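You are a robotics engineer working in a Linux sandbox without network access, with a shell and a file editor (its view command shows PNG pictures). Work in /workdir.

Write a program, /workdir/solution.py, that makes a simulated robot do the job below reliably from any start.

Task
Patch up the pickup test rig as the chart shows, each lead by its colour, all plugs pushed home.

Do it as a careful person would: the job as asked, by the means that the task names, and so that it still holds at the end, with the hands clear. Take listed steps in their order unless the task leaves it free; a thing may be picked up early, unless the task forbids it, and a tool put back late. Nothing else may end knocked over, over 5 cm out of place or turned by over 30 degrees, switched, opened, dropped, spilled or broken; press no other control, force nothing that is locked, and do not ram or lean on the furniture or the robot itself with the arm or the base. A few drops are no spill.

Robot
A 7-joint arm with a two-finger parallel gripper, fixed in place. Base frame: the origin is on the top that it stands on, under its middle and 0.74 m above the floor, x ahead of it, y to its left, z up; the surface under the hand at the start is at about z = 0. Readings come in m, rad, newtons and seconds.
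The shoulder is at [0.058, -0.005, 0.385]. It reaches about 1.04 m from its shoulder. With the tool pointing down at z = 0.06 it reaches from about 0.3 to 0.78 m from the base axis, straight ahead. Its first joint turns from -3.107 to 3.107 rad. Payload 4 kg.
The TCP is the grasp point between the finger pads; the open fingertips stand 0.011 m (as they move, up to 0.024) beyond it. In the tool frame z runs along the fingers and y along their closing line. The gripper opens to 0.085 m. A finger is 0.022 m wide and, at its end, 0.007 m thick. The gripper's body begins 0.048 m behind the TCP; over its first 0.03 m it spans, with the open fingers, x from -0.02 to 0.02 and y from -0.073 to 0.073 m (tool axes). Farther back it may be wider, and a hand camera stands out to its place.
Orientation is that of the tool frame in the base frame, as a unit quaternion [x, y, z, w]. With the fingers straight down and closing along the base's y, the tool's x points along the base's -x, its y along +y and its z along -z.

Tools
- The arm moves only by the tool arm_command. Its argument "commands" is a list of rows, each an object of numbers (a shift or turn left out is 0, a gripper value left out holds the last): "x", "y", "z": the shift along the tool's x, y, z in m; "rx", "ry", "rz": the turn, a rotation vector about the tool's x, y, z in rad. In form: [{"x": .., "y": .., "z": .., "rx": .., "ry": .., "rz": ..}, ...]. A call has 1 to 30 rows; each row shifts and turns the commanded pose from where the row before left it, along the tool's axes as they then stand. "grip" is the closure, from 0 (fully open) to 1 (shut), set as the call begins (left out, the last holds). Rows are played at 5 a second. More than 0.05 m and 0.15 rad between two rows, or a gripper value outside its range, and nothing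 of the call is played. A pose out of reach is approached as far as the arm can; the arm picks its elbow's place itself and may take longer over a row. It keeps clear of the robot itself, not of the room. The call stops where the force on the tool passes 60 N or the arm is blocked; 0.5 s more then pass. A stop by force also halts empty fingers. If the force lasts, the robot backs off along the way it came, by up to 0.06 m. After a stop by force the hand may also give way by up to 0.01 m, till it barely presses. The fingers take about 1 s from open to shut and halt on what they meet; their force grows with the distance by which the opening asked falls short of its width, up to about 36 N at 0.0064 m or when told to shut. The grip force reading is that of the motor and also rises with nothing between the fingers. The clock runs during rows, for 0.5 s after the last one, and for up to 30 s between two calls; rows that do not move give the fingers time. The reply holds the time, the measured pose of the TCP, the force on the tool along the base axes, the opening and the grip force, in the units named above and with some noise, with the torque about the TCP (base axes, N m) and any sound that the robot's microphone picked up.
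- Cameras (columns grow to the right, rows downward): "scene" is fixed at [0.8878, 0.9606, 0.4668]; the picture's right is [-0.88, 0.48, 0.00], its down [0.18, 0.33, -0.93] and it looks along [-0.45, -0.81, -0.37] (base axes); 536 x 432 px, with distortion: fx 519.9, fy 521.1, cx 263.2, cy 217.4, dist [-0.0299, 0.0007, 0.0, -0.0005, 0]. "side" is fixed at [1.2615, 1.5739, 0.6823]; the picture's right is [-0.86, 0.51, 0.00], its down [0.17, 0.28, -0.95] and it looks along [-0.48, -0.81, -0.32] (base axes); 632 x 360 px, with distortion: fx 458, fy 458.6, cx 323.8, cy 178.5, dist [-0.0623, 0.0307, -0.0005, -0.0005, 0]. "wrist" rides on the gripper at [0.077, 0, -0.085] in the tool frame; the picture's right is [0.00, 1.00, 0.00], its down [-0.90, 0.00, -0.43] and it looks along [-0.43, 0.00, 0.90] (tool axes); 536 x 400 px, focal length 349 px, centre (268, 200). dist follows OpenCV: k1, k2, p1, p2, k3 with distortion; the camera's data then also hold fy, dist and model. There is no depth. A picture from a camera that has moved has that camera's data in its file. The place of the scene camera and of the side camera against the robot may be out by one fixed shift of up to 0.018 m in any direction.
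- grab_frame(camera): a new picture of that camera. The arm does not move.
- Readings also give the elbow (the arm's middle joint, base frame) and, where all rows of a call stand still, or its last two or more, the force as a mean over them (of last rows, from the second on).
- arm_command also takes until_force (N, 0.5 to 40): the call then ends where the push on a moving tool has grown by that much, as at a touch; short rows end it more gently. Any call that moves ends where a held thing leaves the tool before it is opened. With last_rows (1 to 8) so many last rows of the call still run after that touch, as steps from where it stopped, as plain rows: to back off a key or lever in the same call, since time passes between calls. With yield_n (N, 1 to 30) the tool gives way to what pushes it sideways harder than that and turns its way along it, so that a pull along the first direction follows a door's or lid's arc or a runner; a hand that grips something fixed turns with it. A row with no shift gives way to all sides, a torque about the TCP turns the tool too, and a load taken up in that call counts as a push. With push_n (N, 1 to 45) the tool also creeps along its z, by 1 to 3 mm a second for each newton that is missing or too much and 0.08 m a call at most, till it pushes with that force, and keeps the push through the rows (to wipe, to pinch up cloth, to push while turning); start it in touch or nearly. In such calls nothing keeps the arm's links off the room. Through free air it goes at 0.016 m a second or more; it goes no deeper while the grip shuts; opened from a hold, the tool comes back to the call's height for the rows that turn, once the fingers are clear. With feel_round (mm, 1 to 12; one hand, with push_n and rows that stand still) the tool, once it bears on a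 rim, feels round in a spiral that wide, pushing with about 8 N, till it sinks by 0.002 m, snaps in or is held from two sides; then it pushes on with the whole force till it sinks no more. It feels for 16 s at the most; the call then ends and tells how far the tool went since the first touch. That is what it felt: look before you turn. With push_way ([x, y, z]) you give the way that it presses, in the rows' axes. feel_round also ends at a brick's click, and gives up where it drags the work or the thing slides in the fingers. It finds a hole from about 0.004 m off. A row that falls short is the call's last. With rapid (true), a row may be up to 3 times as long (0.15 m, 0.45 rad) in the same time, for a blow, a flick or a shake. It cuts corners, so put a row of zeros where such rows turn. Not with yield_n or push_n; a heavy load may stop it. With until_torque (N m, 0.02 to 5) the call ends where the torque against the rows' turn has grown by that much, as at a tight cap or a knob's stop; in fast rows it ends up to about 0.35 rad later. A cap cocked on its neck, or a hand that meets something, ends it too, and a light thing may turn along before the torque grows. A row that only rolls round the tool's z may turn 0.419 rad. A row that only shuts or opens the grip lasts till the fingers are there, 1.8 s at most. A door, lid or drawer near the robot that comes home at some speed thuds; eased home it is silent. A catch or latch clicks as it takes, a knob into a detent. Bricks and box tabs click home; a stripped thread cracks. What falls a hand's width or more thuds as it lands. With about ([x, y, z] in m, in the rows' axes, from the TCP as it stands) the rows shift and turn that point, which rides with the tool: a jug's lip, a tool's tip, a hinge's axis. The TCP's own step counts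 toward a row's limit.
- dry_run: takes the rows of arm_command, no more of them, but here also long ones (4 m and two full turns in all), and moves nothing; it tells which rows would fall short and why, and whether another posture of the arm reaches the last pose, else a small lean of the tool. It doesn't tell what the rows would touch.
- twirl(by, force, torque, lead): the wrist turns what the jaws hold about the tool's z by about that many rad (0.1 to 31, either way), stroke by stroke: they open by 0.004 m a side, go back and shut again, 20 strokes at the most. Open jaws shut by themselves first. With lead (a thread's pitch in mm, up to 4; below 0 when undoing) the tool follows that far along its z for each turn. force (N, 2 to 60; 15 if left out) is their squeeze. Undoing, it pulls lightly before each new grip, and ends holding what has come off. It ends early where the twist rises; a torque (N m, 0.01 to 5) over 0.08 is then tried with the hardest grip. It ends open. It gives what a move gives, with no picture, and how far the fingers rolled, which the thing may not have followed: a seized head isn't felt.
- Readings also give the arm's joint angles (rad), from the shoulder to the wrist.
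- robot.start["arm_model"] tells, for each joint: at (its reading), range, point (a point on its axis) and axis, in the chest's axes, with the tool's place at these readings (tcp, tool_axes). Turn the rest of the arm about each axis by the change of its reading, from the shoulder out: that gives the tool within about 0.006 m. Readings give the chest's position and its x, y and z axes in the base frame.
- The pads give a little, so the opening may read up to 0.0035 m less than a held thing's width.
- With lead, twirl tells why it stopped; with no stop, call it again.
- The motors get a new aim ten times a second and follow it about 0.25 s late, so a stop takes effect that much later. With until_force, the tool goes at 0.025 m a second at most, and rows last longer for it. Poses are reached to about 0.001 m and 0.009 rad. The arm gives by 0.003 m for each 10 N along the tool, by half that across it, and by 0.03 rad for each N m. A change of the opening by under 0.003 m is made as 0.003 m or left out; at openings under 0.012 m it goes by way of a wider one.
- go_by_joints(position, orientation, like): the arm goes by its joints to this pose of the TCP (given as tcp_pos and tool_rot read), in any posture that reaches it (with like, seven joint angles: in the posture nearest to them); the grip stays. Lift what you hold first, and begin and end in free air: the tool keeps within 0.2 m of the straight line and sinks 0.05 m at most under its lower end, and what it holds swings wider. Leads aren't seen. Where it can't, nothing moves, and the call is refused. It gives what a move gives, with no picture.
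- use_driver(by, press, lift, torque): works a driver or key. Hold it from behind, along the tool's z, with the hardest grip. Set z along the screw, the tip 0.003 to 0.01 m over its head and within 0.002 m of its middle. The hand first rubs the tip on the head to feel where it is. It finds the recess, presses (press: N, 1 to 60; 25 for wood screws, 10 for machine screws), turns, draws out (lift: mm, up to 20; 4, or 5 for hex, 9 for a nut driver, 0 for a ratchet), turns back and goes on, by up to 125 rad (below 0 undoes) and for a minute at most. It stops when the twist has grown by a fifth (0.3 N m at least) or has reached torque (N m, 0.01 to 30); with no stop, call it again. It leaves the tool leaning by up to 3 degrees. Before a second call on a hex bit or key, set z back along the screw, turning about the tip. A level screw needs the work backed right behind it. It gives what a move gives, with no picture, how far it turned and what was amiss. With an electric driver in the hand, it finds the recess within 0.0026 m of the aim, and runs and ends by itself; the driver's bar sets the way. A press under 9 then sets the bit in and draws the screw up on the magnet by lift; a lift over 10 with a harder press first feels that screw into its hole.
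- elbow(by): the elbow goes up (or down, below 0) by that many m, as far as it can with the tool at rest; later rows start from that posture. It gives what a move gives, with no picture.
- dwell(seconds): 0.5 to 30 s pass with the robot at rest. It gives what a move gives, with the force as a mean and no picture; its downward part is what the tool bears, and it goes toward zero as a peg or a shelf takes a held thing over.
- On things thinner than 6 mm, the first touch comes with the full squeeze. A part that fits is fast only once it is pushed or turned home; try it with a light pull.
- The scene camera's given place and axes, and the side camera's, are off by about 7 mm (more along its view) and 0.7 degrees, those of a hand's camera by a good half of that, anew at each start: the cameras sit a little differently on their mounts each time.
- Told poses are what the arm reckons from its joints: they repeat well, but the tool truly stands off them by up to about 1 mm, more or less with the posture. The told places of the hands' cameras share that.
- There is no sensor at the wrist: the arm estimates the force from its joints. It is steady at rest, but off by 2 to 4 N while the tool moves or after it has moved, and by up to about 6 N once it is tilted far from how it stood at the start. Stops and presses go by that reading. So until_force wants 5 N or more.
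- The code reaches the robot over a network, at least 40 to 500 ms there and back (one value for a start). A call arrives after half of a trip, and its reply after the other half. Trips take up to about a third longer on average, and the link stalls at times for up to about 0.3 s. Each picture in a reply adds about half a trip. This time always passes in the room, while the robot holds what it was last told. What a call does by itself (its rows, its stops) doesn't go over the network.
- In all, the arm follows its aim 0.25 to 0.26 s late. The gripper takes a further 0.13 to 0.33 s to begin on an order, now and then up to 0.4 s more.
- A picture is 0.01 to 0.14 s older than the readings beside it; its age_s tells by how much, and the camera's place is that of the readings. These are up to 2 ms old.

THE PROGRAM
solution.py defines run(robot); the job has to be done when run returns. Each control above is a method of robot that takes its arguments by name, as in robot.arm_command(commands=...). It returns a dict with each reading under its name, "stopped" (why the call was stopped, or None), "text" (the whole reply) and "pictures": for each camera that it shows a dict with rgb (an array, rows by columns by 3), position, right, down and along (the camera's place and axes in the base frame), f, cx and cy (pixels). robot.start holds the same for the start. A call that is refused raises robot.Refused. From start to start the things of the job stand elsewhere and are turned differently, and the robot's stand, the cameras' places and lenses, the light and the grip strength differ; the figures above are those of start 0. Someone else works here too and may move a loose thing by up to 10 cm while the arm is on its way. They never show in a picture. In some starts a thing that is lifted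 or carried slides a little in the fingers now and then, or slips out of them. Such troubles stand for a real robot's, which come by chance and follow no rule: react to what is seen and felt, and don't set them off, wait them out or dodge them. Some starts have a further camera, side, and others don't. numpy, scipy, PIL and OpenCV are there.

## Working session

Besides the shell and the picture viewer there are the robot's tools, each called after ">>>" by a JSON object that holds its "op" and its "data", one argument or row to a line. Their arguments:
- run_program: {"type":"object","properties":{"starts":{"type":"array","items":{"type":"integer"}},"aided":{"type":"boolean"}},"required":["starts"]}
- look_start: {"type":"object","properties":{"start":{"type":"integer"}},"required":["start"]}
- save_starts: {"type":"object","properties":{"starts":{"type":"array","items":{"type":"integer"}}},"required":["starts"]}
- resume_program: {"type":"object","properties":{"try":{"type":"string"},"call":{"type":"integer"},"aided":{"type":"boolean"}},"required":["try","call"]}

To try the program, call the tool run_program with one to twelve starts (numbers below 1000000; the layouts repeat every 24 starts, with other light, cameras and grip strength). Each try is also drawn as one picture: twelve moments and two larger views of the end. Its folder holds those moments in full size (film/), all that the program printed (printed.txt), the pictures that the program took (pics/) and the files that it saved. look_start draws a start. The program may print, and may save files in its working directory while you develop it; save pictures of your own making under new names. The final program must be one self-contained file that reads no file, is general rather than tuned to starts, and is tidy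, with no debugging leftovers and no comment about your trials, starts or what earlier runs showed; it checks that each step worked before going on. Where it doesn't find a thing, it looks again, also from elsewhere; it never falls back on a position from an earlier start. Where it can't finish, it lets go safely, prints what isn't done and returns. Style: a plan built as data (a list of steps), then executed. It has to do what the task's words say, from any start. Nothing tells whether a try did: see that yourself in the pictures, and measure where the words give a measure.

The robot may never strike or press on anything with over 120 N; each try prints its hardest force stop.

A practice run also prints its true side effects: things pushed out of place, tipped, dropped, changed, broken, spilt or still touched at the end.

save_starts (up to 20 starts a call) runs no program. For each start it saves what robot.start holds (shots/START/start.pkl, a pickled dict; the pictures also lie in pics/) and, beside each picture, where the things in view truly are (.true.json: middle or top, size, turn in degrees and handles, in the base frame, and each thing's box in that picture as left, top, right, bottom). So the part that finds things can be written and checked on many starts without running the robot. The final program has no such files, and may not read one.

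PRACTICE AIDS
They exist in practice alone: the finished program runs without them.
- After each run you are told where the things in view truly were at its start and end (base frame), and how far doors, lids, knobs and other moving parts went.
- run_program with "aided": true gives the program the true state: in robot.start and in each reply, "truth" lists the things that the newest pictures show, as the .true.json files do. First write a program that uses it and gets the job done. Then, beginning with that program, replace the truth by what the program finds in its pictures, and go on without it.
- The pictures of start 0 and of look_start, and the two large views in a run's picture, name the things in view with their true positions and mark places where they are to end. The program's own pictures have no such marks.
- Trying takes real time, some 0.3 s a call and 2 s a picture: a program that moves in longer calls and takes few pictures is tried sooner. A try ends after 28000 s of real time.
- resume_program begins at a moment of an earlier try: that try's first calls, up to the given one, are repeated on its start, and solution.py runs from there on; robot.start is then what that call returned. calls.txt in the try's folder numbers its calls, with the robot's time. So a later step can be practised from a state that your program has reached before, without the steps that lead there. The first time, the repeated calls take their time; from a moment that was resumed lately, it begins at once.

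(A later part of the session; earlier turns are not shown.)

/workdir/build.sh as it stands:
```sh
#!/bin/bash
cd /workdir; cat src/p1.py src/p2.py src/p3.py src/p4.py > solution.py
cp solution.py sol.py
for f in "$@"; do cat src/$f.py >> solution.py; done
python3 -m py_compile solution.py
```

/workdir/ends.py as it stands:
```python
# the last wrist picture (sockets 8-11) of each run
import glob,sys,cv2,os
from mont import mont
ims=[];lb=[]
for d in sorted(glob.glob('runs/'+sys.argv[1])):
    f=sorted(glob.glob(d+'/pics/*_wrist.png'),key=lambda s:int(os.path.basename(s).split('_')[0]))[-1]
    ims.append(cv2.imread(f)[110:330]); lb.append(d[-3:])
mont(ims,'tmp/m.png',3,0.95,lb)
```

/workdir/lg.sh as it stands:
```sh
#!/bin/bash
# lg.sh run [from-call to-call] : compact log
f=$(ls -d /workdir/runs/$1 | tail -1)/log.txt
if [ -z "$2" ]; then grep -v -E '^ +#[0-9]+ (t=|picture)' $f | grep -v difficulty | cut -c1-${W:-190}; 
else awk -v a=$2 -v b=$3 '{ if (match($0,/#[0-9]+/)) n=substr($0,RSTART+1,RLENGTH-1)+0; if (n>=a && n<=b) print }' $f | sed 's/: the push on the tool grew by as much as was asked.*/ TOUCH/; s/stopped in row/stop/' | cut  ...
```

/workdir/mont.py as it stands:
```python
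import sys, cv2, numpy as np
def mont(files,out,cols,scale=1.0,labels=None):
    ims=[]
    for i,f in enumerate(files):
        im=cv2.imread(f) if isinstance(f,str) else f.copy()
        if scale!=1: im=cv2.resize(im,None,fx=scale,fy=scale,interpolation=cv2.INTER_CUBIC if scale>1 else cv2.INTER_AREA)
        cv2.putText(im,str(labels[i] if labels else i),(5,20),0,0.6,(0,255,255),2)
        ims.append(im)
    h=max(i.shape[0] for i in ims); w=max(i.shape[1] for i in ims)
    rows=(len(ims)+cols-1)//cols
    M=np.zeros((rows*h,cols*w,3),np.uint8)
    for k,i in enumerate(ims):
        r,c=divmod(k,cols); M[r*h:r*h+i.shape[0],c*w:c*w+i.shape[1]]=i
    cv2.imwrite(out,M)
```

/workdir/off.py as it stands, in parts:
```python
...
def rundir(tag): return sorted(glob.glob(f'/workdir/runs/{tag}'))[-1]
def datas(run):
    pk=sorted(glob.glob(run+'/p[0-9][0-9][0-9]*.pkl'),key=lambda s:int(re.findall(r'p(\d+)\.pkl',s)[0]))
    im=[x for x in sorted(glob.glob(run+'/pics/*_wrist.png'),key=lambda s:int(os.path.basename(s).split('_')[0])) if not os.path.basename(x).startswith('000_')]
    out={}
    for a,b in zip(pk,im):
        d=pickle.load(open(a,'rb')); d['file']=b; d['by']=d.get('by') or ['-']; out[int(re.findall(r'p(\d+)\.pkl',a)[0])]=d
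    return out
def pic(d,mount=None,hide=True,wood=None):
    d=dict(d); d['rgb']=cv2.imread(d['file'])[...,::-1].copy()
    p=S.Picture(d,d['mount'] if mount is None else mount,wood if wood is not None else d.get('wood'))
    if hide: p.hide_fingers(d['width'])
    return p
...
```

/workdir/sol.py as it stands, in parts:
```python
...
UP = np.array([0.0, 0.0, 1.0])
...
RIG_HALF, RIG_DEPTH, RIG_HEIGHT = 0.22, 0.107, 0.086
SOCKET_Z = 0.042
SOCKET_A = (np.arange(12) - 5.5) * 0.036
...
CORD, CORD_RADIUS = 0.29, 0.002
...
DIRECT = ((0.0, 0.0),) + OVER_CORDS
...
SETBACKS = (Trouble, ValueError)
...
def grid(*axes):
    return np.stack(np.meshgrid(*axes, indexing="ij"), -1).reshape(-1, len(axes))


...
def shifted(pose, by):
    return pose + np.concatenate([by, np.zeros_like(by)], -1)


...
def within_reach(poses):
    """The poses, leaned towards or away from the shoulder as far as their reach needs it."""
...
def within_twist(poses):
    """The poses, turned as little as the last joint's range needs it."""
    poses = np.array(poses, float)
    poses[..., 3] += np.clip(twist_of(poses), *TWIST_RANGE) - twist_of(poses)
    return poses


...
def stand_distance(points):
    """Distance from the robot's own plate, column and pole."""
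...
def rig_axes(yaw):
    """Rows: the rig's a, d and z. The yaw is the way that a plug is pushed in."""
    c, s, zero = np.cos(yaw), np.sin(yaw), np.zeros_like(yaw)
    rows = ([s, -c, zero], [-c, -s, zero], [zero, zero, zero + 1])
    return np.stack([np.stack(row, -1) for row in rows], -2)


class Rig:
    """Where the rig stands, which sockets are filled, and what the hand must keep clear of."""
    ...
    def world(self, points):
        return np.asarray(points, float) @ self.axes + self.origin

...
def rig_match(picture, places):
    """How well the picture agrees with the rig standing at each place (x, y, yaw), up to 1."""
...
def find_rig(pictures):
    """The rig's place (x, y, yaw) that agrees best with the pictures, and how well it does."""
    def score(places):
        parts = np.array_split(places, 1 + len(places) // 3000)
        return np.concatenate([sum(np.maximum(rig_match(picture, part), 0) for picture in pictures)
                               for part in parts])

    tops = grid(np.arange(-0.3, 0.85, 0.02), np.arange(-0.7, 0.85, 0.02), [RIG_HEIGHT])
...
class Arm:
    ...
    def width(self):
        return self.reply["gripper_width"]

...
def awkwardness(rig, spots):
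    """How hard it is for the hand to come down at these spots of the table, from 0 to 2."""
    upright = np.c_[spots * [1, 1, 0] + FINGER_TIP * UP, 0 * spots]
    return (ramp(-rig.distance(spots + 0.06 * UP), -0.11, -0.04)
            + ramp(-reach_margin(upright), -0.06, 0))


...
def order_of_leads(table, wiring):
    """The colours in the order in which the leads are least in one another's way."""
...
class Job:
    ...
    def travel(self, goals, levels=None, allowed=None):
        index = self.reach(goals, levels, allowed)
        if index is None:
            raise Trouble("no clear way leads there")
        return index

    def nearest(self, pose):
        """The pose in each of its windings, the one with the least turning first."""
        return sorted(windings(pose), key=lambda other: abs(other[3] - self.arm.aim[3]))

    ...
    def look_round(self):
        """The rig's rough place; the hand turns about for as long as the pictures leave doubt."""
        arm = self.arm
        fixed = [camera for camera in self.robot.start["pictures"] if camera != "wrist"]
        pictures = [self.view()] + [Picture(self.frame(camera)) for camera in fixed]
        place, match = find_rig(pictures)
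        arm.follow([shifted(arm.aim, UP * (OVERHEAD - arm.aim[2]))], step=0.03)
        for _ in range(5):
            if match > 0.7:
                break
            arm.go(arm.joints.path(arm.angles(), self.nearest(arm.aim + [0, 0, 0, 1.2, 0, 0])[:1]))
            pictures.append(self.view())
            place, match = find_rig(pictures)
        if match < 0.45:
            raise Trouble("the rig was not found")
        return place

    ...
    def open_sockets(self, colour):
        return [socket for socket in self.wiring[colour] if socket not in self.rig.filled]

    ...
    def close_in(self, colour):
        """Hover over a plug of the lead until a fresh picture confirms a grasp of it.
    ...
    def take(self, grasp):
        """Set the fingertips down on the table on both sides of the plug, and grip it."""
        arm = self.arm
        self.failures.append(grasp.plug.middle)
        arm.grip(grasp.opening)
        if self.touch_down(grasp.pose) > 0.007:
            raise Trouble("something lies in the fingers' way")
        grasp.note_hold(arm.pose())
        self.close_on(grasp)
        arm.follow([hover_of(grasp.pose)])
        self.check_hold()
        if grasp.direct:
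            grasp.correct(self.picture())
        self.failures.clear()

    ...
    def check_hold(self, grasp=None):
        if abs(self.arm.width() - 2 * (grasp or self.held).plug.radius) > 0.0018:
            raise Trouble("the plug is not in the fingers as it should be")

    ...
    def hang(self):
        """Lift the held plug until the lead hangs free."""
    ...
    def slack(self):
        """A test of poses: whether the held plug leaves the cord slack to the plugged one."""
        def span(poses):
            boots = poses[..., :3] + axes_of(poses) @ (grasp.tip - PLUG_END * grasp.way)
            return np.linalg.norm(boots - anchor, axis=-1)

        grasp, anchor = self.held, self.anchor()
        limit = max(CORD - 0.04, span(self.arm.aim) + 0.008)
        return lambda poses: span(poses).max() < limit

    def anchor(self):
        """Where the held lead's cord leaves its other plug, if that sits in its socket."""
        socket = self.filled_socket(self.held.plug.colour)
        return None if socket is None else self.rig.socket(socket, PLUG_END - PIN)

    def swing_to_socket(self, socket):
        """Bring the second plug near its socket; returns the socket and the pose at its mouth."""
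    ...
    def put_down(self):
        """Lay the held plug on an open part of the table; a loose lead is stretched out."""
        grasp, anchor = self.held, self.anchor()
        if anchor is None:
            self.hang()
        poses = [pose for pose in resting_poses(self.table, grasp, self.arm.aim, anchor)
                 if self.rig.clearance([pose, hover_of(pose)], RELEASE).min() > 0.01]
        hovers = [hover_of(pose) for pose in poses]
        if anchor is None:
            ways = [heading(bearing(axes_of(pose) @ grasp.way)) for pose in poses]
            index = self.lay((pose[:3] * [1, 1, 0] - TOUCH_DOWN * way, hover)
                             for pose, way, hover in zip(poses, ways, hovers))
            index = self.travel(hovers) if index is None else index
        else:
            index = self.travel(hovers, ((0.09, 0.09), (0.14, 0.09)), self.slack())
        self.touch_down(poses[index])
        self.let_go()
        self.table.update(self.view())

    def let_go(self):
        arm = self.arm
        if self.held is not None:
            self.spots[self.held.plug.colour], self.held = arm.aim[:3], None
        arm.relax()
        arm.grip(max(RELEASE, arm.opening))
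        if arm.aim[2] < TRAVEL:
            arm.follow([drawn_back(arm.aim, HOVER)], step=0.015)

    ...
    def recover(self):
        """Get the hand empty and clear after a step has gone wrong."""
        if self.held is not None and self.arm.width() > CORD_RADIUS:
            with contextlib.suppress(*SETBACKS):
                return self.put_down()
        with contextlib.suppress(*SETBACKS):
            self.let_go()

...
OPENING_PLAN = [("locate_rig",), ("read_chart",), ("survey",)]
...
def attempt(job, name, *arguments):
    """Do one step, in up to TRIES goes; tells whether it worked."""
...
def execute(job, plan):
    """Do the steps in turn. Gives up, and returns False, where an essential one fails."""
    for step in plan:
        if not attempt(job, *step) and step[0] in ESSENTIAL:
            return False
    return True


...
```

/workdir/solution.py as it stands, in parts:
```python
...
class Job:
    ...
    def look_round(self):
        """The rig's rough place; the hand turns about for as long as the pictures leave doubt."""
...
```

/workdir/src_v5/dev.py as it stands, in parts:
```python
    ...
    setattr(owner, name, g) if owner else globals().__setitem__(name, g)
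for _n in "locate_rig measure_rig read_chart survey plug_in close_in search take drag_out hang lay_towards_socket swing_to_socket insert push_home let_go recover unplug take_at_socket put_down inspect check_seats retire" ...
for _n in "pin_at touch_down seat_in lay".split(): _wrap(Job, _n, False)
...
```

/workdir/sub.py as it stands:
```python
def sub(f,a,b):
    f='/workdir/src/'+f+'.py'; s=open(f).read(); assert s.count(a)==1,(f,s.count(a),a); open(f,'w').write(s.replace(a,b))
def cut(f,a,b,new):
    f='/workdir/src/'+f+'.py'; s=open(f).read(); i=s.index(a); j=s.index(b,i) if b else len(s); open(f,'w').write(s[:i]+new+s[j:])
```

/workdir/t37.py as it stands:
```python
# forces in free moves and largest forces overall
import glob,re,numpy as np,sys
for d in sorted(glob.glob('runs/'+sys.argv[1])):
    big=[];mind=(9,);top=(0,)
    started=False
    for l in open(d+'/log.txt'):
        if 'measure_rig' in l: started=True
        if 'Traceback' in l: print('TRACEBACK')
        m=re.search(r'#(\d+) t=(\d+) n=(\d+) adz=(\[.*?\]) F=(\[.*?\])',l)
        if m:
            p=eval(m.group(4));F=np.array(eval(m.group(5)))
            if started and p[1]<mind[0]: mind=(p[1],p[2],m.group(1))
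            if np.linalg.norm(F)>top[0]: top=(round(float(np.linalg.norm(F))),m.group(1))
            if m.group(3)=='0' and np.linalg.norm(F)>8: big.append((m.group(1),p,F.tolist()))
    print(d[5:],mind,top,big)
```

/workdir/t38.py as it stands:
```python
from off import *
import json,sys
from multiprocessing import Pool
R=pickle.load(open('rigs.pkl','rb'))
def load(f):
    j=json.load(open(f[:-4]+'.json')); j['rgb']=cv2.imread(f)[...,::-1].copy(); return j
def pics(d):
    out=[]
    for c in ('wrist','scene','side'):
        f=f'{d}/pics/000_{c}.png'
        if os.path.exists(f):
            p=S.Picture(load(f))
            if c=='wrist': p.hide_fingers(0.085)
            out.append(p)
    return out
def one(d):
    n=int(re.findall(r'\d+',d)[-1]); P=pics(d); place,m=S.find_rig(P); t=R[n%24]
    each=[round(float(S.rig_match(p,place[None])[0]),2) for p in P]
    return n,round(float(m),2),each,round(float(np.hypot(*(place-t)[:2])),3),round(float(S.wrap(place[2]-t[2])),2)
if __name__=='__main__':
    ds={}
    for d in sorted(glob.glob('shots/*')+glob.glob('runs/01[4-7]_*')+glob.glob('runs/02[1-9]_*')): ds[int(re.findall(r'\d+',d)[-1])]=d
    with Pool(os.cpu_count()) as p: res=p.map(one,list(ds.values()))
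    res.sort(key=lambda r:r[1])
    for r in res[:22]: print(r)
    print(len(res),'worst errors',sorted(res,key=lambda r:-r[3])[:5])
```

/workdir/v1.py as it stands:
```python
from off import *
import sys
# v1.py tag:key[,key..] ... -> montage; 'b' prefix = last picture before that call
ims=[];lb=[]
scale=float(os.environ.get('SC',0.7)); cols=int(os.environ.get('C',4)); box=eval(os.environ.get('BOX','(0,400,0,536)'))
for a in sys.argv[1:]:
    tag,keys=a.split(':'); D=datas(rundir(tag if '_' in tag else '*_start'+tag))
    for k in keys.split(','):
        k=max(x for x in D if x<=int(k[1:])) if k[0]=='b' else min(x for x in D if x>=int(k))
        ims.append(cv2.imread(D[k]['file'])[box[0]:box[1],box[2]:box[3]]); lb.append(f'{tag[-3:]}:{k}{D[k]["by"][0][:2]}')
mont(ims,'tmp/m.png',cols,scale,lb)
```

```bash
cd /workdir && for s in 137 140 53 59; do echo == $s; grep -E 'find_rig|!|#[0-9]+ t=' runs/023_start$s/log.txt | cut -c1-150 | head -$([ $s = 140 ] && echo 34 || echo 12); done
```

```text
== 137
 = find_rig ((_, _, _)) ([0.4972, 0.1068, 5.4858], 0.5498)
    #4 t=8 n=5 adz=[0.2478, 0.4508, 0.4103] F=[-1.9, 1.8, -0.2] w=0.0853 q=[1.1, 0.4, -0.2, 1.3, 0.1, 1.4, 1.9]  
    #5 t=11 n=0 adz=[0.2484, 0.4507, 0.4098] F=[-2.9, 1.5, 0.9] w=0.0853 q=[0.6, 0.7, -1.1, 1.3, 0.6, 1.6, 2.7]  
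 = find_rig ((_, _, _, _)) ([0.4972, 0.1068, 5.4858], 0.5498)
    #7 t=32 n=0 adz=[0.248, 0.4506, 0.4097] F=[-1.1, 2.0, 0.4] w=0.0853 q=[1.2, 0.4, 0.0, 1.3, -0.0, 1.4, -1.9]  
 = find_rig ((_, _, _, _, _)) ([0.4972, 0.1068, 5.4858], 0.5498)
    #9 t=46 n=0 adz=[0.2485, 0.451, 0.41] F=[-0.1, 1.7, -0.6] w=0.0853 q=[1.2, 0.4, 0.0, 1.3, -0.0, 1.4, -0.7]  
 = find_rig ((_, _, _, _, _, _)) ([0.4972, 0.1068, 5.4858], 0.5498)
    #11 t=62 n=0 adz=[0.2477, 0.4506, 0.4098] F=[-1.1, 2.1, 0.3] w=0.0853 q=[1.1, 0.4, -0.1, 1.3, 0.0, 1.4, 0.5]  
 = find_rig ((_, _, _, _, _, _)) ([0.5092, 0.0898, 5.4978], 0.8526)
    #13 t=81 n=0 adz=[0.0004, -0.0201, 0.4101] F=[-0.7, 1.4, 0.7] w=0.0853 q=[0.1, 0.4, -0.1, 1.4, 0.0, 1.4, 2.2]  
 = find_rig ((_)) ([0.5122, 0.0958, 5.5018], 0.7942)
== 140
 = find_rig ((_)) ([0.4654, 0.2486, 0.9563], 0.0134)
    #2 t=4 n=4 adz=[0.2803, 0.3639, 0.4108] F=[-1.1, 0.0, -0.7] w=0.0852 q=[1.0, 0.3, -0.1, 1.5, 0.0, 1.4, 2.1]  
    #3 t=8 n=0 adz=[0.2807, 0.3637, 0.4101] F=[-0.5, 1.0, 0.6] w=0.0852 q=[0.2, 0.7, -1.4, 1.5, 0.7, 1.6, 2.7]  
 = find_rig ((_, _)) ([-0.155, 0.643, 1.6697], 0.1272)
    #5 t=26 n=0 adz=[0.2804, 0.3638, 0.4102] F=[-1.5, 2.0, -0.3] w=0.0852 q=[1.0, 0.3, -0.0, 1.5, 0.0, 1.4, -1.8]  
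 = find_rig ((_, _, _)) ([-0.152, 0.7535, 1.4628], 0.2787)
    #7 t=36 n=0 adz=[0.281, 0.3638, 0.4097] F=[-1.7, 0.9, -1.1] w=0.0852 q=[1.0, 0.3, -0.0, 1.5, 0.0, 1.4, -0.6]  
 = find_rig ((_, _, _, _)) ([-0.1662, 0.1063, 1.7886], 0.3330)
    #9 t=49 n=0 adz=[0.2802, 0.3642, 0.4097] F=[0.3, 1.2, 0.9] w=0.0852 q=[1.0, 0.3, -0.0, 1.5, 0.0, 1.4, 0.6]  
 = find_rig ((_, _, _, _, _)) ([-0.16, 0.093, 1.7617], 0.5059)
    #11 t=63 n=0 adz=[0.2809, 0.3643, 0.4097] F=[-0.1, -0.3, -1.4] w=0.0852 q=[1.0, 0.3, -0.0, 1.5, 0.0, 1.3, 1.8]  
 = find_rig ((_, _, _, _, _, _)) ([0.0478, 0.2948, 3.947], 0.5122)
! locate_rig no clear way leads there
    #13 t=78 n=1 adz=[-0.1197, 0.2115, 0.4097] F=[-0.1, -0.2, -1.2] w=0.0852 q=[1.0, 0.3, -0.0, 1.5, 0.0, 1.3, 1.8]  
 = find_rig ((_)) ([0.7852, 0.2768, 5.4098], 0.3062)
    #15 t=81 n=2 adz=[-0.1198, 0.2116, 0.4097] F=[0.0, 0.1, -1.3] w=0.0852 q=[1.0, 0.3, -0.0, 1.5, 0.0, 1.3, 1.8]  
    #16 t=84 n=0 adz=[-0.1199, 0.2117, 0.4099] F=[-0.7, 0.4, 0.9] w=0.0852 q=[0.4, 0.5, -1.0, 1.5, 0.4, 1.4, 2.6]  
 = find_rig ((_, _)) ([0.7852, 0.2768, 5.4098], 0.3062)
    #18 t=103 n=0 adz=[-0.1197, 0.2116, 0.4098] F=[-1.4, 0.3, 1.1] w=0.0852 q=[1.0, 0.3, -0.0, 1.5, 0.0, 1.4, -2.1]  
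 = find_rig ((_, _, _)) ([0.7844, 0.2774, 5.4149], 0.3042)
    #20 t=113 n=0 adz=[-0.12, 0.2116, 0.4097] F=[-1.7, -0.4, -0.1] w=0.0852 q=[1.0, 0.3, -0.0, 1.5, 0.0, 1.4, -0.9]  
 = find_rig ((_, _, _, _)) ([-0.0372, 0.3168, 3.919], 0.3598)
    #22 t=125 n=0 adz=[-0.1198, 0.2119, 0.4096] F=[0.8, 1.6, 1.3] w=0.0852 q=[1.0, 0.3, 0.0, 1.5, 0.0, 1.3, 0.3]  
 = find_rig ((_, _, _, _, _)) ([0.0368, 0.3158, 3.927], 0.4741)
    #24 t=138 n=0 adz=[-0.1194, 0.2109, 0.41] F=[0.7, 2.0, -1.2] w=0.0852 q=[1.0, 0.3, -0.0, 1.5, 0.0, 1.3, 1.5]  
 = find_rig ((_, _, _, _, _, _)) ([0.5182, 0.0268, 5.5138], 1.4378)
    #26 t=154 n=0 adz=[0.0, -0.0203, 0.4096] F=[0.6, 2.9, 0.2] w=0.0852 q=[0.0, 0.4, -0.0, 1.3, 0.0, 1.4, 2.3]  
 = find_rig ((_)) ([0.5226, 0.0236, 5.5087], 0.7926)
    #28 t=159 n=0 adz=[-0.0001, 0.0606, 0.1998] F=[0.4, 0.6, 0.3] w=0.0852 q=[0.1, 0.5, -0.1, 1.9, 0.0, 0.7, 2.2]  
    #30 t=165 n=0 adz=[-0.1205, 0.0602, 0.19] F=[-0.9, 0.8, -1.2] w=0.0852 q=[0.3, 0.7, 0.0, 1.5, 0.0, 0.9, 1.5]  
    #31 t=167 n=0 adz=[-0.1201, 0.0605, 0.1096] F=[-1.0, 1.6, 1.1] w=0.0852 q=[0.3, 0.9, -0.0, 1.6, 0.0, 0.7, 1.5]  
    #33 t=168 n=0 adz=[-0.1232, 0.0526, 0.19] F=[-1.2, 0.3, 0.7] w=0.0852 q=[0.3, 0.7, -0.0, 1.5, 0.0, 0.9, 1.5]  
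    #34 t=172 n=0 adz=[0.1205, 0.0604, 0.1899] F=[-1.0, 1.3, 2.4] w=0.0852 q=[-0.5, 0.5, -0.5, 2.2, 0.4, 0.6, 2.6]  
    #35 t=174 n=0 adz=[0.1201, 0.0599, 0.1098] F=[-0.1, 4.7, 0.7] w=0.0852 q=[-0.2, 0.7, -0.2, 2.2, 0.5, 0.3, 2.5]  
== 53
 = find_rig ((_)) ([0.768, 0.12, 6.2123], 0.0562)
    #2 t=4 n=3 adz=[0.4504, 0.0914, 0.41] F=[0.4, 0.6, -0.2] w=0.0851 q=[-0.4, 0.3, -0.9, 1.6, 0.3, 1.4, 2.6]  
    #3 t=18 n=0 adz=[0.4507, 0.0915, 0.41] F=[0.1, 0.1, -0.6] w=0.0851 q=[0.2, 0.2, 0.0, 1.6, -0.0, 1.3, -2.2]  
 = find_rig ((_, _)) ([0.6348, 0.4822, 2.3562], 0.2124)
    #5 t=27 n=0 adz=[0.4504, 0.0915, 0.4096] F=[0.0, 0.1, -0.2] w=0.0851 q=[0.2, 0.2, -0.0, 1.6, 0.0, 1.3, -1.0]  
 = find_rig ((_, _, _)) ([0.265, 0.0755, 4.6724], 0.2217)
    #7 t=37 n=0 adz=[0.4506, 0.0917, 0.4096] F=[-0.8, 0.1, 0.0] w=0.0851 q=[0.2, 0.2, -0.0, 1.6, 0.0, 1.3, 0.2]  
 = find_rig ((_, _, _, _)) ([0.3928, -0.2197, 4.0688], 0.3368)
    #9 t=50 n=0 adz=[0.4509, 0.0918, 0.4103] F=[-0.6, -0.1, -0.3] w=0.0851 q=[0.2, 0.2, -0.0, 1.6, 0.0, 1.3, 1.4]  
 = find_rig ((_, _, _, _, _)) ([0.3846, -0.2346, 3.9419], 1.4130)
    #11 t=63 n=0 adz=[-0.0004, -0.0203, 0.4097] F=[0.5, 0.6, -0.1] w=0.0851 q=[-0.7, 0.2, 0.0, 1.6, -0.0, 1.3, 1.5]  
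 = find_rig ((_)) ([0.3838, -0.2422, 3.927], 0.7942)
== 59
 = find_rig ((_)) ([0.4265, 0.42, 0.0], 0.0000)
    #2 t=4 n=4 adz=[0.2369, 0.4285, 0.4113] F=[0.0, 0.5, -0.3] w=0.0851 q=[1.1, 0.4, -0.1, 1.4, 0.0, 1.4, 1.9]  
    #3 t=8 n=0 adz=[0.2369, 0.4289, 0.4099] F=[-0.6, 0.2, 0.5] w=0.0851 q=[0.5, 0.6, -1.2, 1.4, 0.6, 1.5, 2.7]  
 = find_rig ((_, _)) ([-0.1405, 0.6636, 1.9915], 0.0461)
    #5 t=26 n=0 adz=[0.237, 0.4289, 0.4096] F=[-0.1, 1.0, 0.0] w=0.0851 q=[1.2, 0.4, -0.0, 1.4, 0.0, 1.4, -1.9]  
 = find_rig ((_, _, _)) ([-0.167, 0.785, 1.7097], 0.1680)
    #7 t=37 n=0 adz=[0.2374, 0.4288, 0.4099] F=[-0.3, -0.2, 0.6] w=0.0851 q=[1.2, 0.4, -0.0, 1.4, 0.0, 1.4, -0.7]  
 = find_rig ((_, _, _, _)) ([-0.2888, 0.2382, 0.7094], 0.2348)
    #9 t=50 n=0 adz=[0.2373, 0.4289, 0.4097] F=[-0.4, 0.7, 0.6] w=0.0851 q=[1.1, 0.4, -0.1, 1.4, 0.0, 1.4, 0.5]  
 = find_rig ((_, _, _, _, _)) ([0.4006, -0.0154, 5.5247], 0.3428)
    #11 t=64 n=0 adz=[0.2372, 0.4285, 0.4096] F=[-0.6, 0.1, 0.5] w=0.0851 q=[1.2, 0.4, -0.0, 1.4, 0.0, 1.4, 1.7]  
 = find_rig ((_, _, _, _, _, _)) ([0.5652, 0.1398, 5.4818], 0.5110)
```

```bash
cd /workdir && python3 - <<'E'
from sub import *
sub('p4','self.nearest(arm.aim + [0, 0, 0, 1.2, 0, 0])','self.nearest(arm.aim - [0, 0, 0, 1.2, 0, 0])')
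sub('p2','''    def score(places):
        parts = np.array_split(places, 1 + len(places) // 3000)
        return np.concatenate([sum(np.maximum(rig_match(picture, part), 0) for picture in pictures)
                               for part in parts])
''','''    def match(places):
        spine = grid(SOCKET_A, [-RIG_DEPTH / 2], [SOCKET_Z]) @ rig_axes(places[:, 2])
        has_room = stand_distance(spine + (places * [1, 1, 0])[:, None]).min(1) > 0
        return has_room * sum(np.maximum(rig_match(picture, places), 0) for picture in pictures)

    def score(places):
        parts = np.array_split(places, 1 + len(places) // 3000)
        return np.concatenate([match(part) for part in parts])
''')
E
./build.sh; python3 - <<'E'
from off import *
R=pickle.load(open('rigs.pkl','rb'))
print([round(float(S.stand_distance(S.Rig(*R[n]).world(S.grid(S.SOCKET_A,[-S.RIG_DEPTH/2],[0.042]))).min()),2) for n in range(24)])
D=datas(rundir('023_start140')); P=[pic(D[k]) for k in sorted(D)[:6]]
for n in (4,5,6): print(S.find_rig(P[:n]))
import t38
for d in ('runs/022_start137','runs/022_start140','shots/5','shots/10','shots/23'): print(t38.one(d))
E
```

```text
[0.29, 0.27, 0.25, 0.23, 0.28, 0.09, 0.28, 0.28, 0.27, 0.27, 0.12, 0.3, 0.1, 0.27, 0.27, 0.11, 0.29, 0.28, 0.28, 0.28, 0.29, 0.31, 0.3, 0.19]
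(array([-0.152 ,  0.7535,  1.4628]), np.float64(0.27867660571457215))
(array([ 0.4142, -0.0812,  5.5218]), np.float64(0.37273236160251916))
(array([ 0.4142, -0.0812,  5.5218]), np.float64(0.37273236160251916))
(137, 0.55, [-0.44, 0.23, 0.32], 0.019, 0.0)
(140, 0.57, [-0.26, 0.57, -0.07], 0.041, -0.07)
(5, 1.26, [0.18, 0.57, 0.51], 0.007, 0.01)
(10, 1.33, [0.61, 0.11, 0.61], 0.008, 0.03)
(23, 1.28, [0.5, 0.78, -0.02], 0.03, 0.0)
```

```bash
cd /workdir && W=170 ./lg.sh 022_start134 204 218; grep -h -c thud runs/02[12]_*/log.txt | tr '\n' ' '; grep -h -o -E "(snap|thud|click|crack)[a-z ]*" runs/02[12]_*/log.txt | sort | uniq -c; python3 v1.py 022_start134:206,211,216 >/dev/null
```

```text
    #204 t=503 n=0 adz=[-0.2881, 0.1972, 0.19] F=[-0.4, -1.6, 0.2] w=0.0255 q=[1.2, 0.5, -0.2, 2.2, 0.4, 0.8, 0.4]  
    #205 t=505 n=0 adz=[-0.2883, 0.1978, 0.0842] F=[-2.1, 0.3, 0.8] w=0.0255 q=[1.6, 0.8, 0.2, 2.2, 0.1, 0.4, 0.6]  
    #206 picture ['close_in', 'plug_in']
 = close_in  G(white at [-0.2603, 0.1796, 0.003] yaw -1.20 tilt 0.26 lean [-0.24 -0.09] op 0.026 hold 0.17 cost 2.44 tip [-0.0271  0.      0.031 ]) INDIRECT CORD
 > take (G(white at [-0.2603, 0.1796, 0.003] yaw -1.20 tilt 0.26 lean [-0.24 -0.09] op 0.026 hold 0.17 cost 2.44 tip [-0.0271  0.      0.031 ]) INDIRECT CORD)
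    #207 t=510 n=6 adz=[-0.2701, 0.1837, 0.0397] F=[-0.8, -2.8, -0.5] w=0.0255 q=[1.5, 0.9, 0.2, 2.2, 0.0, 0.3, 0.6]  
    #208 t=513 n=13 adz=[-0.2666, 0.1824, 0.0258] F=[-1.8, -1.4, 0.5] w=0.0255 q=[1.5, 0.9, 0.2, 2.2, 0.0, 0.2, 0.6] stop 13: the force on the tool changed by as much as 
  = touch_down ([0.165, 0.253, 0.026, -1.1997, -0.2423, -0.0943]) -0.0001
    #209 t=515 n=1 adz=[-0.2667, 0.1824, 0.0261] F=[-1.3, -2.1, 0.7] w=0.0023 q=[1.5, 0.9, 0.2, 2.2, 0.0, 0.2, 0.6]  
    #210 t=517 n=7 adz=[-0.2806, 0.1871, 0.0843] F=[-1.4, -1.2, -2.1] w=0.0021 q=[1.5, 0.8, 0.2, 2.2, 0.0, 0.4, 0.6]  
 ! take the plug is not in the fingers as it should be
! plug_in the plug is not in the fingers as it should be
> recover ()
 > put_down ()
  > hang ()
    #211 t=520 n=0 adz=[-0.2997, 0.16, 0.4002] F=[-1.5, -2.9, -1.9] w=0.0021 q=[0.9, 0.0, -0.3, 1.8, 0.0, 1.3, 0.8]  
  ! hang the plug is not in the fingers as it should be
 ! put_down the plug is not in the fingers as it should be
 > let_go ()
    #212 t=521 n=1 adz=[-0.2999, 0.16, 0.3998] F=[-1.5, -2.9, -1.8] w=0.0021 q=[0.9, 0.0, -0.3, 1.8, 0.0, 1.3, 0.8]  
    #213 t=522 n=1 adz=[-0.2999, 0.16, 0.3998] F=[-1.4, -3.0, -1.5] w=0.0200 q=[0.9, 0.0, -0.3, 1.8, 0.0, 1.3, 0.8]  thud
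> plug_in (white, 1)
 > close_in (white)
  > search (white)
    #214 t=524 n=0 adz=[-0.3828, 0.2129, 0.296] F=[0.5, -1.8, 0.5] w=0.0200 q=[1.2, 0.4, -0.4, 1.8, 0.4, 1.2, 0.6]  
    #215 picture ['scan', 'search']
  = search  True
    #216 t=527 n=1 adz=[-0.3825, 0.2125, 0.2963] F=[-0.4, -2.2, -0.2] w=0.0260 q=[1.2, 0.4, -0.4, 1.8, 0.4, 1.2, 0.6]  
    #217 t=532 n=0 adz=[-0.3885, 0.2049, 0.11] F=[-1.7, -3.5, -0.6] w=0.0260 q=[1.4, 0.7, 0.0, 2.1, -0.0, 0.4, 1.9]  
    #218 t=533 n=0 adz=[-0.389, 0.2049, 0.0841] F=[-0.2, -2.6, 1.0] w=0.0260 q=[1.4, 0.8, 0.0, 2.1, -0.0, 0.3, 1.9]  
0 0 0 0 0 0 0 0 0 0 0 0 0 0 0 1 0 0 0 0 0 0 0 0     289 snap
      1 thud
```

View /workdir/tmp/m.png

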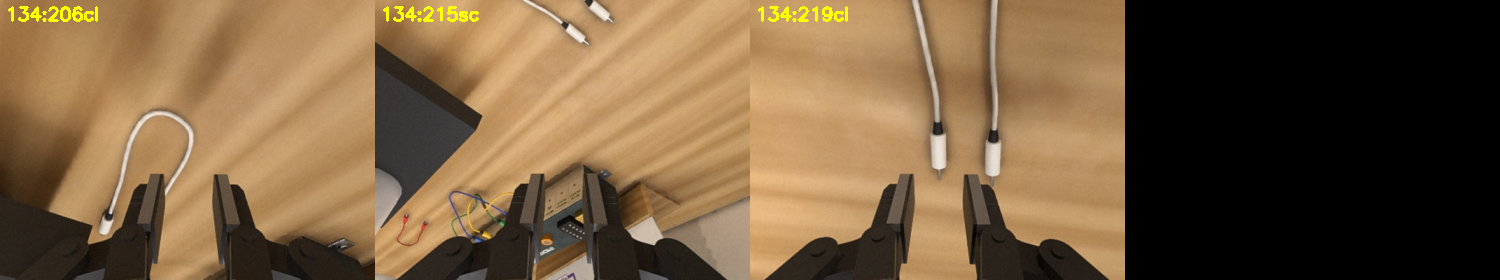

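```bash
cd /workdir && grep -h -o 'w=0.00[0-9]*' runs/01[4-9]_*/log.txt runs/02*/log.txt | sort | uniq -c | tr '\n' ' '; echo; grep -h -o 'w=0.01[0-4][0-9]*' runs/02*/log.txt | sort | uniq -c | tr '\n' ' '; grep -h -B3 'thud' runs/01[4-9]_*/log.txt | cut -c1-150 | tail -40
```

```text
     75 w=0.0000       1 w=0.0016       8 w=0.0019       2 w=0.0020       3 w=0.0021       3 w=0.0023      45 w=0.0024       6 w=0.0025      23 w=0.0027      28 w=0.0028      70 w=0.0029       8 w=0.0032       1 w=0.0036       1 w=0.0040       6 w=0.0070       2 w=0.0071       3 w=0.0072       7 w=0.0073      17 w=0.0075      13 w=0.0076       1 w=0.0099 
      2 w=0.0102      27 w=0.0104      33 w=0.0105     485 w=0.0107    1834 w=0.0108    1889 w=0.0109     #534 picture ['unplug', 'plug_in']
  = correct d=[ 0.7  0.1 -0.3] tip=[-32.3   0.1  18.2] tilt 0.000 -> -0.013
 > hang ()
    #535 t=1191 n=0 adz=[0.2071, 0.0797, 0.3574] F=[0.3, -2.4, 1.2] w=0.0000 q=[0.7, -0.0, -0.1, 2.1, 0.0, 1.1, 2.4] the held thing left the tool; the
--
    #423 picture ['unplug', 'plug_in']
  = correct d=[ 0.6 -0.7 -0.6] tip=[-32.4  -0.7  17.9] tilt 0.000 -> -0.020
 > hang ()
    #424 t=888 n=0 adz=[0.1128, 0.1131, 0.3852] F=[-2.3, -0.4, 0.4] w=0.0000 q=[0.3, 0.0, -0.0, 1.9, 0.0, 1.2, 2.0] the held thing left the tool; the 
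--
    #723 picture ['unplug', 'plug_in']
  = correct d=[ 1.1 -0.7  0.4] tip=[-31.9  -0.7  18.9] tilt 0.000 -> 0.006
 > hang ()
    #724 t=1422 n=0 adz=[0.2073, 0.0884, 0.3714] F=[-1.1, 0.1, 0.9] w=0.0000 q=[0.2, -0.1, 0.1, 2.1, 0.0, 1.2, 2.3] the held thing left the tool; the 
--
    #738 picture ['take', 'plug_in']
  = correct d=[ 0.7 -0.8  0.1] tip=[-33.3  -0.8  20.8] tilt 0.001 -> 0.000
 > hang ()
    #739 t=1448 n=0 adz=[0.1625, 0.1725, 0.3649] F=[-0.1, 1.7, -1.0] w=0.0000 q=[0.4, -0.1, -0.1, 2.1, -0.0, 1.2, 1.4] the held thing left the tool; t
--
    #1037 picture ['unplug', 'plug_in']
  = correct d=[ 1.1 -0.7  0.3] tip=[-31.9  -0.7  18.8] tilt 0.000 -> 0.002
 > hang ()
    #1038 t=1984 n=0 adz=[0.1529, 0.0919, 0.3803] F=[-1.6, 1.0, 0.0] w=0.0000 q=[0.1, -0.0, -0.1, 2.0, -0.0, 1.2, 2.2] the held thing left the tool; t
--
    #1328 picture ['take', 'plug_in']
  = correct d=[-1.1 -0.7  3.8] tip=[-35.4  -0.7  26.2] tilt 0.089 -> 0.197
 > hang ()
    #1329 t=2552 n=0 adz=[0.1243, 0.2184, 0.3714] F=[-1.6, 0.7, -0.6] w=0.0000 q=[0.6, -0.1, -0.1, 2.0, -0.0, 1.2, -1.1] the held thing left the tool;
--
    #1342 picture ['take', 'plug_in']
  = correct d=[ 0.4 -0.8  0.6] tip=[-34.   -0.8  18.7] tilt 0.000 -> 0.014
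 > hang ()
    #1343 t=2575 n=0 adz=[-0.0461, 0.2842, 0.3299] F=[-1.1, 1.5, 0.9] w=0.0000 q=[0.9, 0.4, 0.0, 1.7, -0.0, 1.1, -0.9] the held thing left the tool; t
--
> recover ()
 > let_go ()
    #271 t=609 n=1 adz=[-0.3004, 0.1196, 0.3998] F=[0.2, 3.4, -0.4] w=0.0020 q=[0.8, -0.1, 0.0, 2.0, 0.0, 1.3, 0.7]  
    #272 t=610 n=1 adz=[-0.3004, 0.1196, 0.3998] F=[0.3, 3.4, -0.2] w=0.0199 q=[0.8, -0.1, 0.0, 2.0, 0.0, 1.3, 0.7]  thud, thud
```

```bash
cd /workdir && python3 - <<'E'
from sub import *
sub('p4','''        if abs(self.arm.width() - 2 * (grasp or self.held).plug.radius) > 0.0018:
''','''        """The opening must suit what is held; the pads give, so it may read a little less."""
        if not -0.003 < self.arm.width() - 2 * (grasp or self.held).plug.radius < 0.0018:
''')
sub('p4','''DIRECT)
        self.check_hold()

''','''DIRECT)

''')
sub('p4','''                self.hang()
                socket, pose''','''                self.hang()
                self.check_hold()
                socket, pose''')
sub('p4','''        grasp, anchor = self.held, self.anchor()
        limit = max''','''        grasp, anchor = self.held, self.anchor()
        if anchor is None:
            return None
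        limit = max''')
sub('p4','''    def let_go(self):
''','''    def lower(self):
        """Bring the held plug down to the table nearby, however the lead comes to lie."""
        arm, spots = self.arm, self.table.spots()
        costs = (np.linalg.norm((spots - arm.aim[:3])[:, :2], axis=1)
                 + 0.2 * awkwardness(self.rig, spots))
        lows = shifted(np.r_[0.04 * UP, arm.aim[3], 0, 0], spots[np.argsort(costs)[:80:4]])
        self.travel(within_twist(within_reach(lows)), DIRECT, self.slack())
        self.let_go()

    def let_go(self):
''')
sub('p4','''        if self.held is not None and self.arm.width() > CORD_RADIUS:
            with contextlib.suppress(*SETBACKS):
                return self.put_down()
''','''        for release in (self.put_down, self.lower):
            if self.held is not None and self.arm.width() > CORD_RADIUS / 2:
                with contextlib.suppress(*SETBACKS):
                    return release()
''')
E
sed -i 's/take_at_socket put_down inspect/take_at_socket put_down lower look_round inspect/' src/dev.py
cat > src/x5.py <<'E'


def run(robot):
    job = Job(robot)
    execute(job, OPENING_PLAN)
    colour = order_of_leads(job.table, job.wiring)[0]
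    job.take(job.close_in(colour)); job.hang(); job.lower()
    attempt(job, "plug_in", colour, 1)
    job.take(job.close_in(colour))
    job.swing_to_socket(*job.open_sockets(colour)); job.lower()
    print(attempt(job, "plug_in", colour, 2), colour, job.rig.filled, job.proud)
E
./build.sh dev x5; awk 'length>100{print NR": "$0}' sol.py
```

```text
(no output)
```

>>> {"op": "run_program", "data": {
  "starts": [137,134]
}}

```text
start 137: the program ran to its end; ended at 250 s after 121 calls; force stops 0; side effects: none; picture: runs/024_start137/film.png
truly, at the start (base frame, m): white patch lead middle [0.679, 0.462, 0.003]; white plug middle [0.583, 0.458, 0.006], turned 127.0 degrees; white plug middle [0.592, 0.419, 0.006], turned 151.0 degrees; red patch lead middle [0.185, 0.1, 0.003]; red plug middle [0.235, 0.182, 0.006], turned -119.0 degrees; red plug middle [0.264, 0.155, 0.006], turned 155.0 degrees; yellow patch lead middle [0.71, 0.403, 0.003]; yellow plug middle [0.621, 0.364, 0.006], turned 176.0 degrees; yellow plug middle [0.645, 0.332, 0.006], turned 159.0 degrees; blue patch lead middle [0.209, -0.066, 0.003]; blue plug middle [0.262, 0.015, 0.006], turned 153.0 degrees; blue plug middle [0.29, -0.013, 0.006], turned -56.0 degrees; green patch lead middle [0.81, 0.385, 0.003]; green plug middle [0.73, 0.33, 0.006], turned 160.0 degrees; green plug middle [0.759, 0.303, 0.006], turned -170.0 degrees; purple patch lead middle [0.237, -0.161, 0.003]
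truly, at the end (base frame, m): white patch lead middle [0.679, 0.462, 0.003]; white plug middle [0.583, 0.458, 0.006], turned 127.0 degrees; white plug middle [0.592, 0.419, 0.006], turned 151.0 degrees; red patch lead middle [0.521, 0.235, 0.033]; red plug middle [0.624, 0.221, 0.042], turned 47.0 degrees; red plug middle [0.547, 0.144, 0.042], turned -134.0 degrees; yellow patch lead middle [0.71, 0.403, 0.003]; yellow plug middle [0.621, 0.364, 0.006], turned 176.0 degrees; yellow plug middle [0.645, 0.332, 0.006], turned 159.0 degrees; blue patch lead middle [0.209, -0.066, 0.003]; blue plug middle [0.262, 0.015, 0.006], turned 153.0 degrees; blue plug middle [0.29, -0.013, 0.006], turned -56.0 degrees; green patch lead middle [0.81, 0.385, 0.003]; green plug middle [0.73, 0.33, 0.006], turned 160.0 degrees; green plug middle [0.759, 0.303, 0.006], turned -170.0 degrees; purple patch lead middle [0.237, -0.161, 0.003]
True red {1: 'red', 4: 'red'} set()

start 134: the program ran to its end; ended at 396 s after 161 calls; force stops 0; side effects: none; picture: runs/024_start134/film.png
truly, at the start (base frame, m): white patch lead middle [0.153, 0.207, 0.003]; white plug middle [0.153, 0.11, 0.006], turned -145.0 degrees; white plug middle [0.192, 0.118, 0.006], turned -115.0 degrees; red patch lead middle [0.201, -0.324, 0.004]; red plug middle [0.162, -0.236, 0.005], turned 11.0 degrees; red plug middle [0.201, -0.228, 0.005], turned 10.0 degrees; yellow patch lead middle [0.255, 0.28, 0.003]; yellow plug middle [0.211, 0.194, 0.006], turned -54.0 degrees; yellow plug middle [0.248, 0.183, 0.006], turned -174.0 degrees; blue patch lead middle [0.241, -0.363, 0.003]; blue plug middle [0.244, -0.266, 0.006], turned 83.0 degrees; blue plug middle [0.282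, -0.275, 0.006], turned -20.0 degrees; green patch lead middle [0.279, 0.346, 0.004]; green plug middle [0.256, 0.25, 0.005], turned 174.0 degrees; green plug middle [0.295, 0.252, 0.005], turned 179.0 degrees; purple patch lead middle [0.365, -0.419, 0.003]
truly, at the end (base frame, m): white patch lead middle [0.153, 0.207, 0.003]; white plug middle [0.153, 0.11, 0.006], turned -145.0 degrees; white plug middle [0.192, 0.118, 0.006], turned -115.0 degrees; red patch lead middle [0.334, -0.355, 0.011]; red plug middle [0.268, -0.426, 0.006], turned 140.0 degrees; red plug middle [0.247, -0.326, 0.006], turned 54.0 degrees; yellow patch lead middle [0.255, 0.28, 0.003]; yellow plug middle [0.211, 0.194, 0.006], turned -54.0 degrees; yellow plug middle [0.248, 0.183, 0.006], turned -174.0 degrees; blue patch lead middle [0.28, -0.052, 0.031]; blue plug middle [0.335, -0.141, 0.042], turned -95.0 degrees; blue plug middle [0.335, 0.003, 0.042], turned 89.0 degrees; green patch lead middle [0.279, 0.346, 0.004]; green plug middle [0.256, 0.25, 0.005], turned 174.0 degrees; green plug middle [0.295, 0.252, 0.005], turned 179.0 degrees; purple patch lead middle [0.365, -0.419, 0.003]
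True blue {9: 'blue', 5: 'blue'} set()
```

```bash
cd /workdir && for s in 137 134; do grep -A7 '> lower' runs/024_start$s/log.txt | cut -c1-150; grep -E 'find_rig' runs/024_start$s/log.txt; done; python3 t37.py '024*'; ./build.sh dev
```

```text
> lower ()
    #47 t=114 n=0 adz=[0.0807, 0.2205, 0.0399] F=[-1.6, 1.5, -0.2] w=0.0108 q=[0.7, 0.8, -0.0, 2.3, -0.4, -0.0, -2.6]  
 > let_go ()
    #48 t=115 n=1 adz=[0.0801, 0.2205, 0.0402] F=[-1.6, 1.4, -0.3] w=0.0108 q=[0.7, 0.8, -0.0, 2.3, -0.4, -0.0, -2.6]  
    #49 t=116 n=1 adz=[0.0811, 0.2202, 0.0402] F=[-1.9, 0.9, 0.2] w=0.0191 q=[0.7, 0.8, -0.0, 2.3, -0.4, -0.0, -2.6]  
    #50 t=118 n=6 adz=[0.081, 0.2208, 0.1] F=[-1.9, -0.4, 1.2] w=0.0191 q=[0.8, 0.7, 0.1, 2.3, -0.5, 0.2, -2.6]  
> plug_in (red, 1)
 > close_in (red)
--
> lower ()
    #94 t=209 n=0 adz=[-0.0595, 0.1203, 0.0396] F=[-0.6, 0.8, -0.3] w=0.0108 q=[0.5, 0.9, 0.0, 1.8, -0.0, 0.4, 1.9]  
 > let_go ()
    #95 t=210 n=1 adz=[-0.0596, 0.1202, 0.0396] F=[-0.7, 0.8, -0.5] w=0.0108 q=[0.5, 0.9, 0.0, 1.8, -0.0, 0.4, 1.9]  
    #96 t=211 n=1 adz=[-0.0596, 0.1202, 0.0396] F=[-0.6, 0.7, -0.4] w=0.0191 q=[0.5, 0.9, 0.0, 1.8, -0.0, 0.4, 1.9]  
    #97 t=212 n=6 adz=[-0.0592, 0.1206, 0.0992] F=[-0.8, 1.7, 1.4] w=0.0191 q=[0.5, 0.8, -0.0, 1.8, 0.0, 0.6, 1.8]  
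> plug_in (red, 2)
 > close_in (red)
  = find_rig ((_, _, _)) ([0.4972, 0.1068, 5.4858], 0.5498)
  = find_rig ((_, _, _, _)) ([0.5082, 0.0888, 5.4978], 1.0498)
 = find_rig ((_)) ([0.5122, 0.0958, 5.4978], 0.7942)
> lower ()
    #48 t=130 n=0 adz=[0.3001, 0.0802, 0.0398] F=[-1.1, -2.0, 1.1] w=0.0108 q=[-1.0, 0.9, 0.0, 2.1, -0.0, 0.2, -0.8]  
 > let_go ()
    #49 t=130 n=1 adz=[0.3004, 0.08, 0.0401] F=[-1.0, -2.1, 1.0] w=0.0108 q=[-1.0, 0.9, 0.0, 2.1, -0.0, 0.2, -0.8]  
    #50 t=132 n=1 adz=[0.3004, 0.08, 0.0401] F=[-1.1, -2.2, 1.2] w=0.0191 q=[-1.0, 0.9, 0.0, 2.1, -0.0, 0.2, -0.8]  
    #51 t=134 n=6 adz=[0.3001, 0.0803, 0.1002] F=[-1.3, -3.0, -0.3] w=0.0191 q=[-1.0, 0.7, 0.0, 2.1, -0.0, 0.3, -0.8]  
> plug_in (blue, 1)
 > close_in (blue)
--
> lower ()
    #98 t=250 n=0 adz=[-0.0399, 0.0999, 0.0395] F=[-2.2, -1.6, -0.5] w=0.0108 q=[0.1, 0.9, -0.0, 2.5, -0.9, -0.0, -2.4]  
 > let_go ()
    #99 t=251 n=1 adz=[-0.0398, 0.0999, 0.0398] F=[-2.3, -1.5, -0.6] w=0.0108 q=[0.1, 0.9, -0.0, 2.5, -0.9, -0.0, -2.4]  
    #100 t=253 n=1 adz=[-0.0398, 0.0999, 0.0398] F=[-2.1, -1.6, -0.4] w=0.0196 q=[0.1, 0.9, -0.0, 2.5, -0.9, -0.0, -2.4]  
    #101 t=255 n=6 adz=[-0.042, 0.0882, 0.0985] F=[-1.5, -2.3, -2.3] w=0.0196 q=[0.4, 0.7, 0.4, 2.5, -0.8, 0.3, -2.5]  
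> plug_in (blue, 2)
 > close_in (blue)
  = find_rig ((_, _, _)) ([0.3505, -0.014, 0.004], 1.2459)
 = find_rig ((_)) ([0.3495, -0.012, 0.0], 0.7942)
024_start134 (-0.1016, 0.4151, '28') (5, '157') []
024_start137 (-0.0036, 0.4062, '27') (4, '118') []
```

```bash
cd /workdir && cp -r src src_v6
tail -c 300 solution.py
```

```text
    r = _cal(s, rig); log("  = calibrate", ["%d:%d-%d" % (len(x[1]), min(x[1], default=-1), max(x[1], default=-1)) for x in s], np.round(r[0] * 1e3, 1), "%.2f" % r[1], rig.origin[:2], "%.4f" % rig.yaw); return r
_run = run
def run(robot):
    _run(robot); log("END real %.0f" % (_time.time() - _T0))
```

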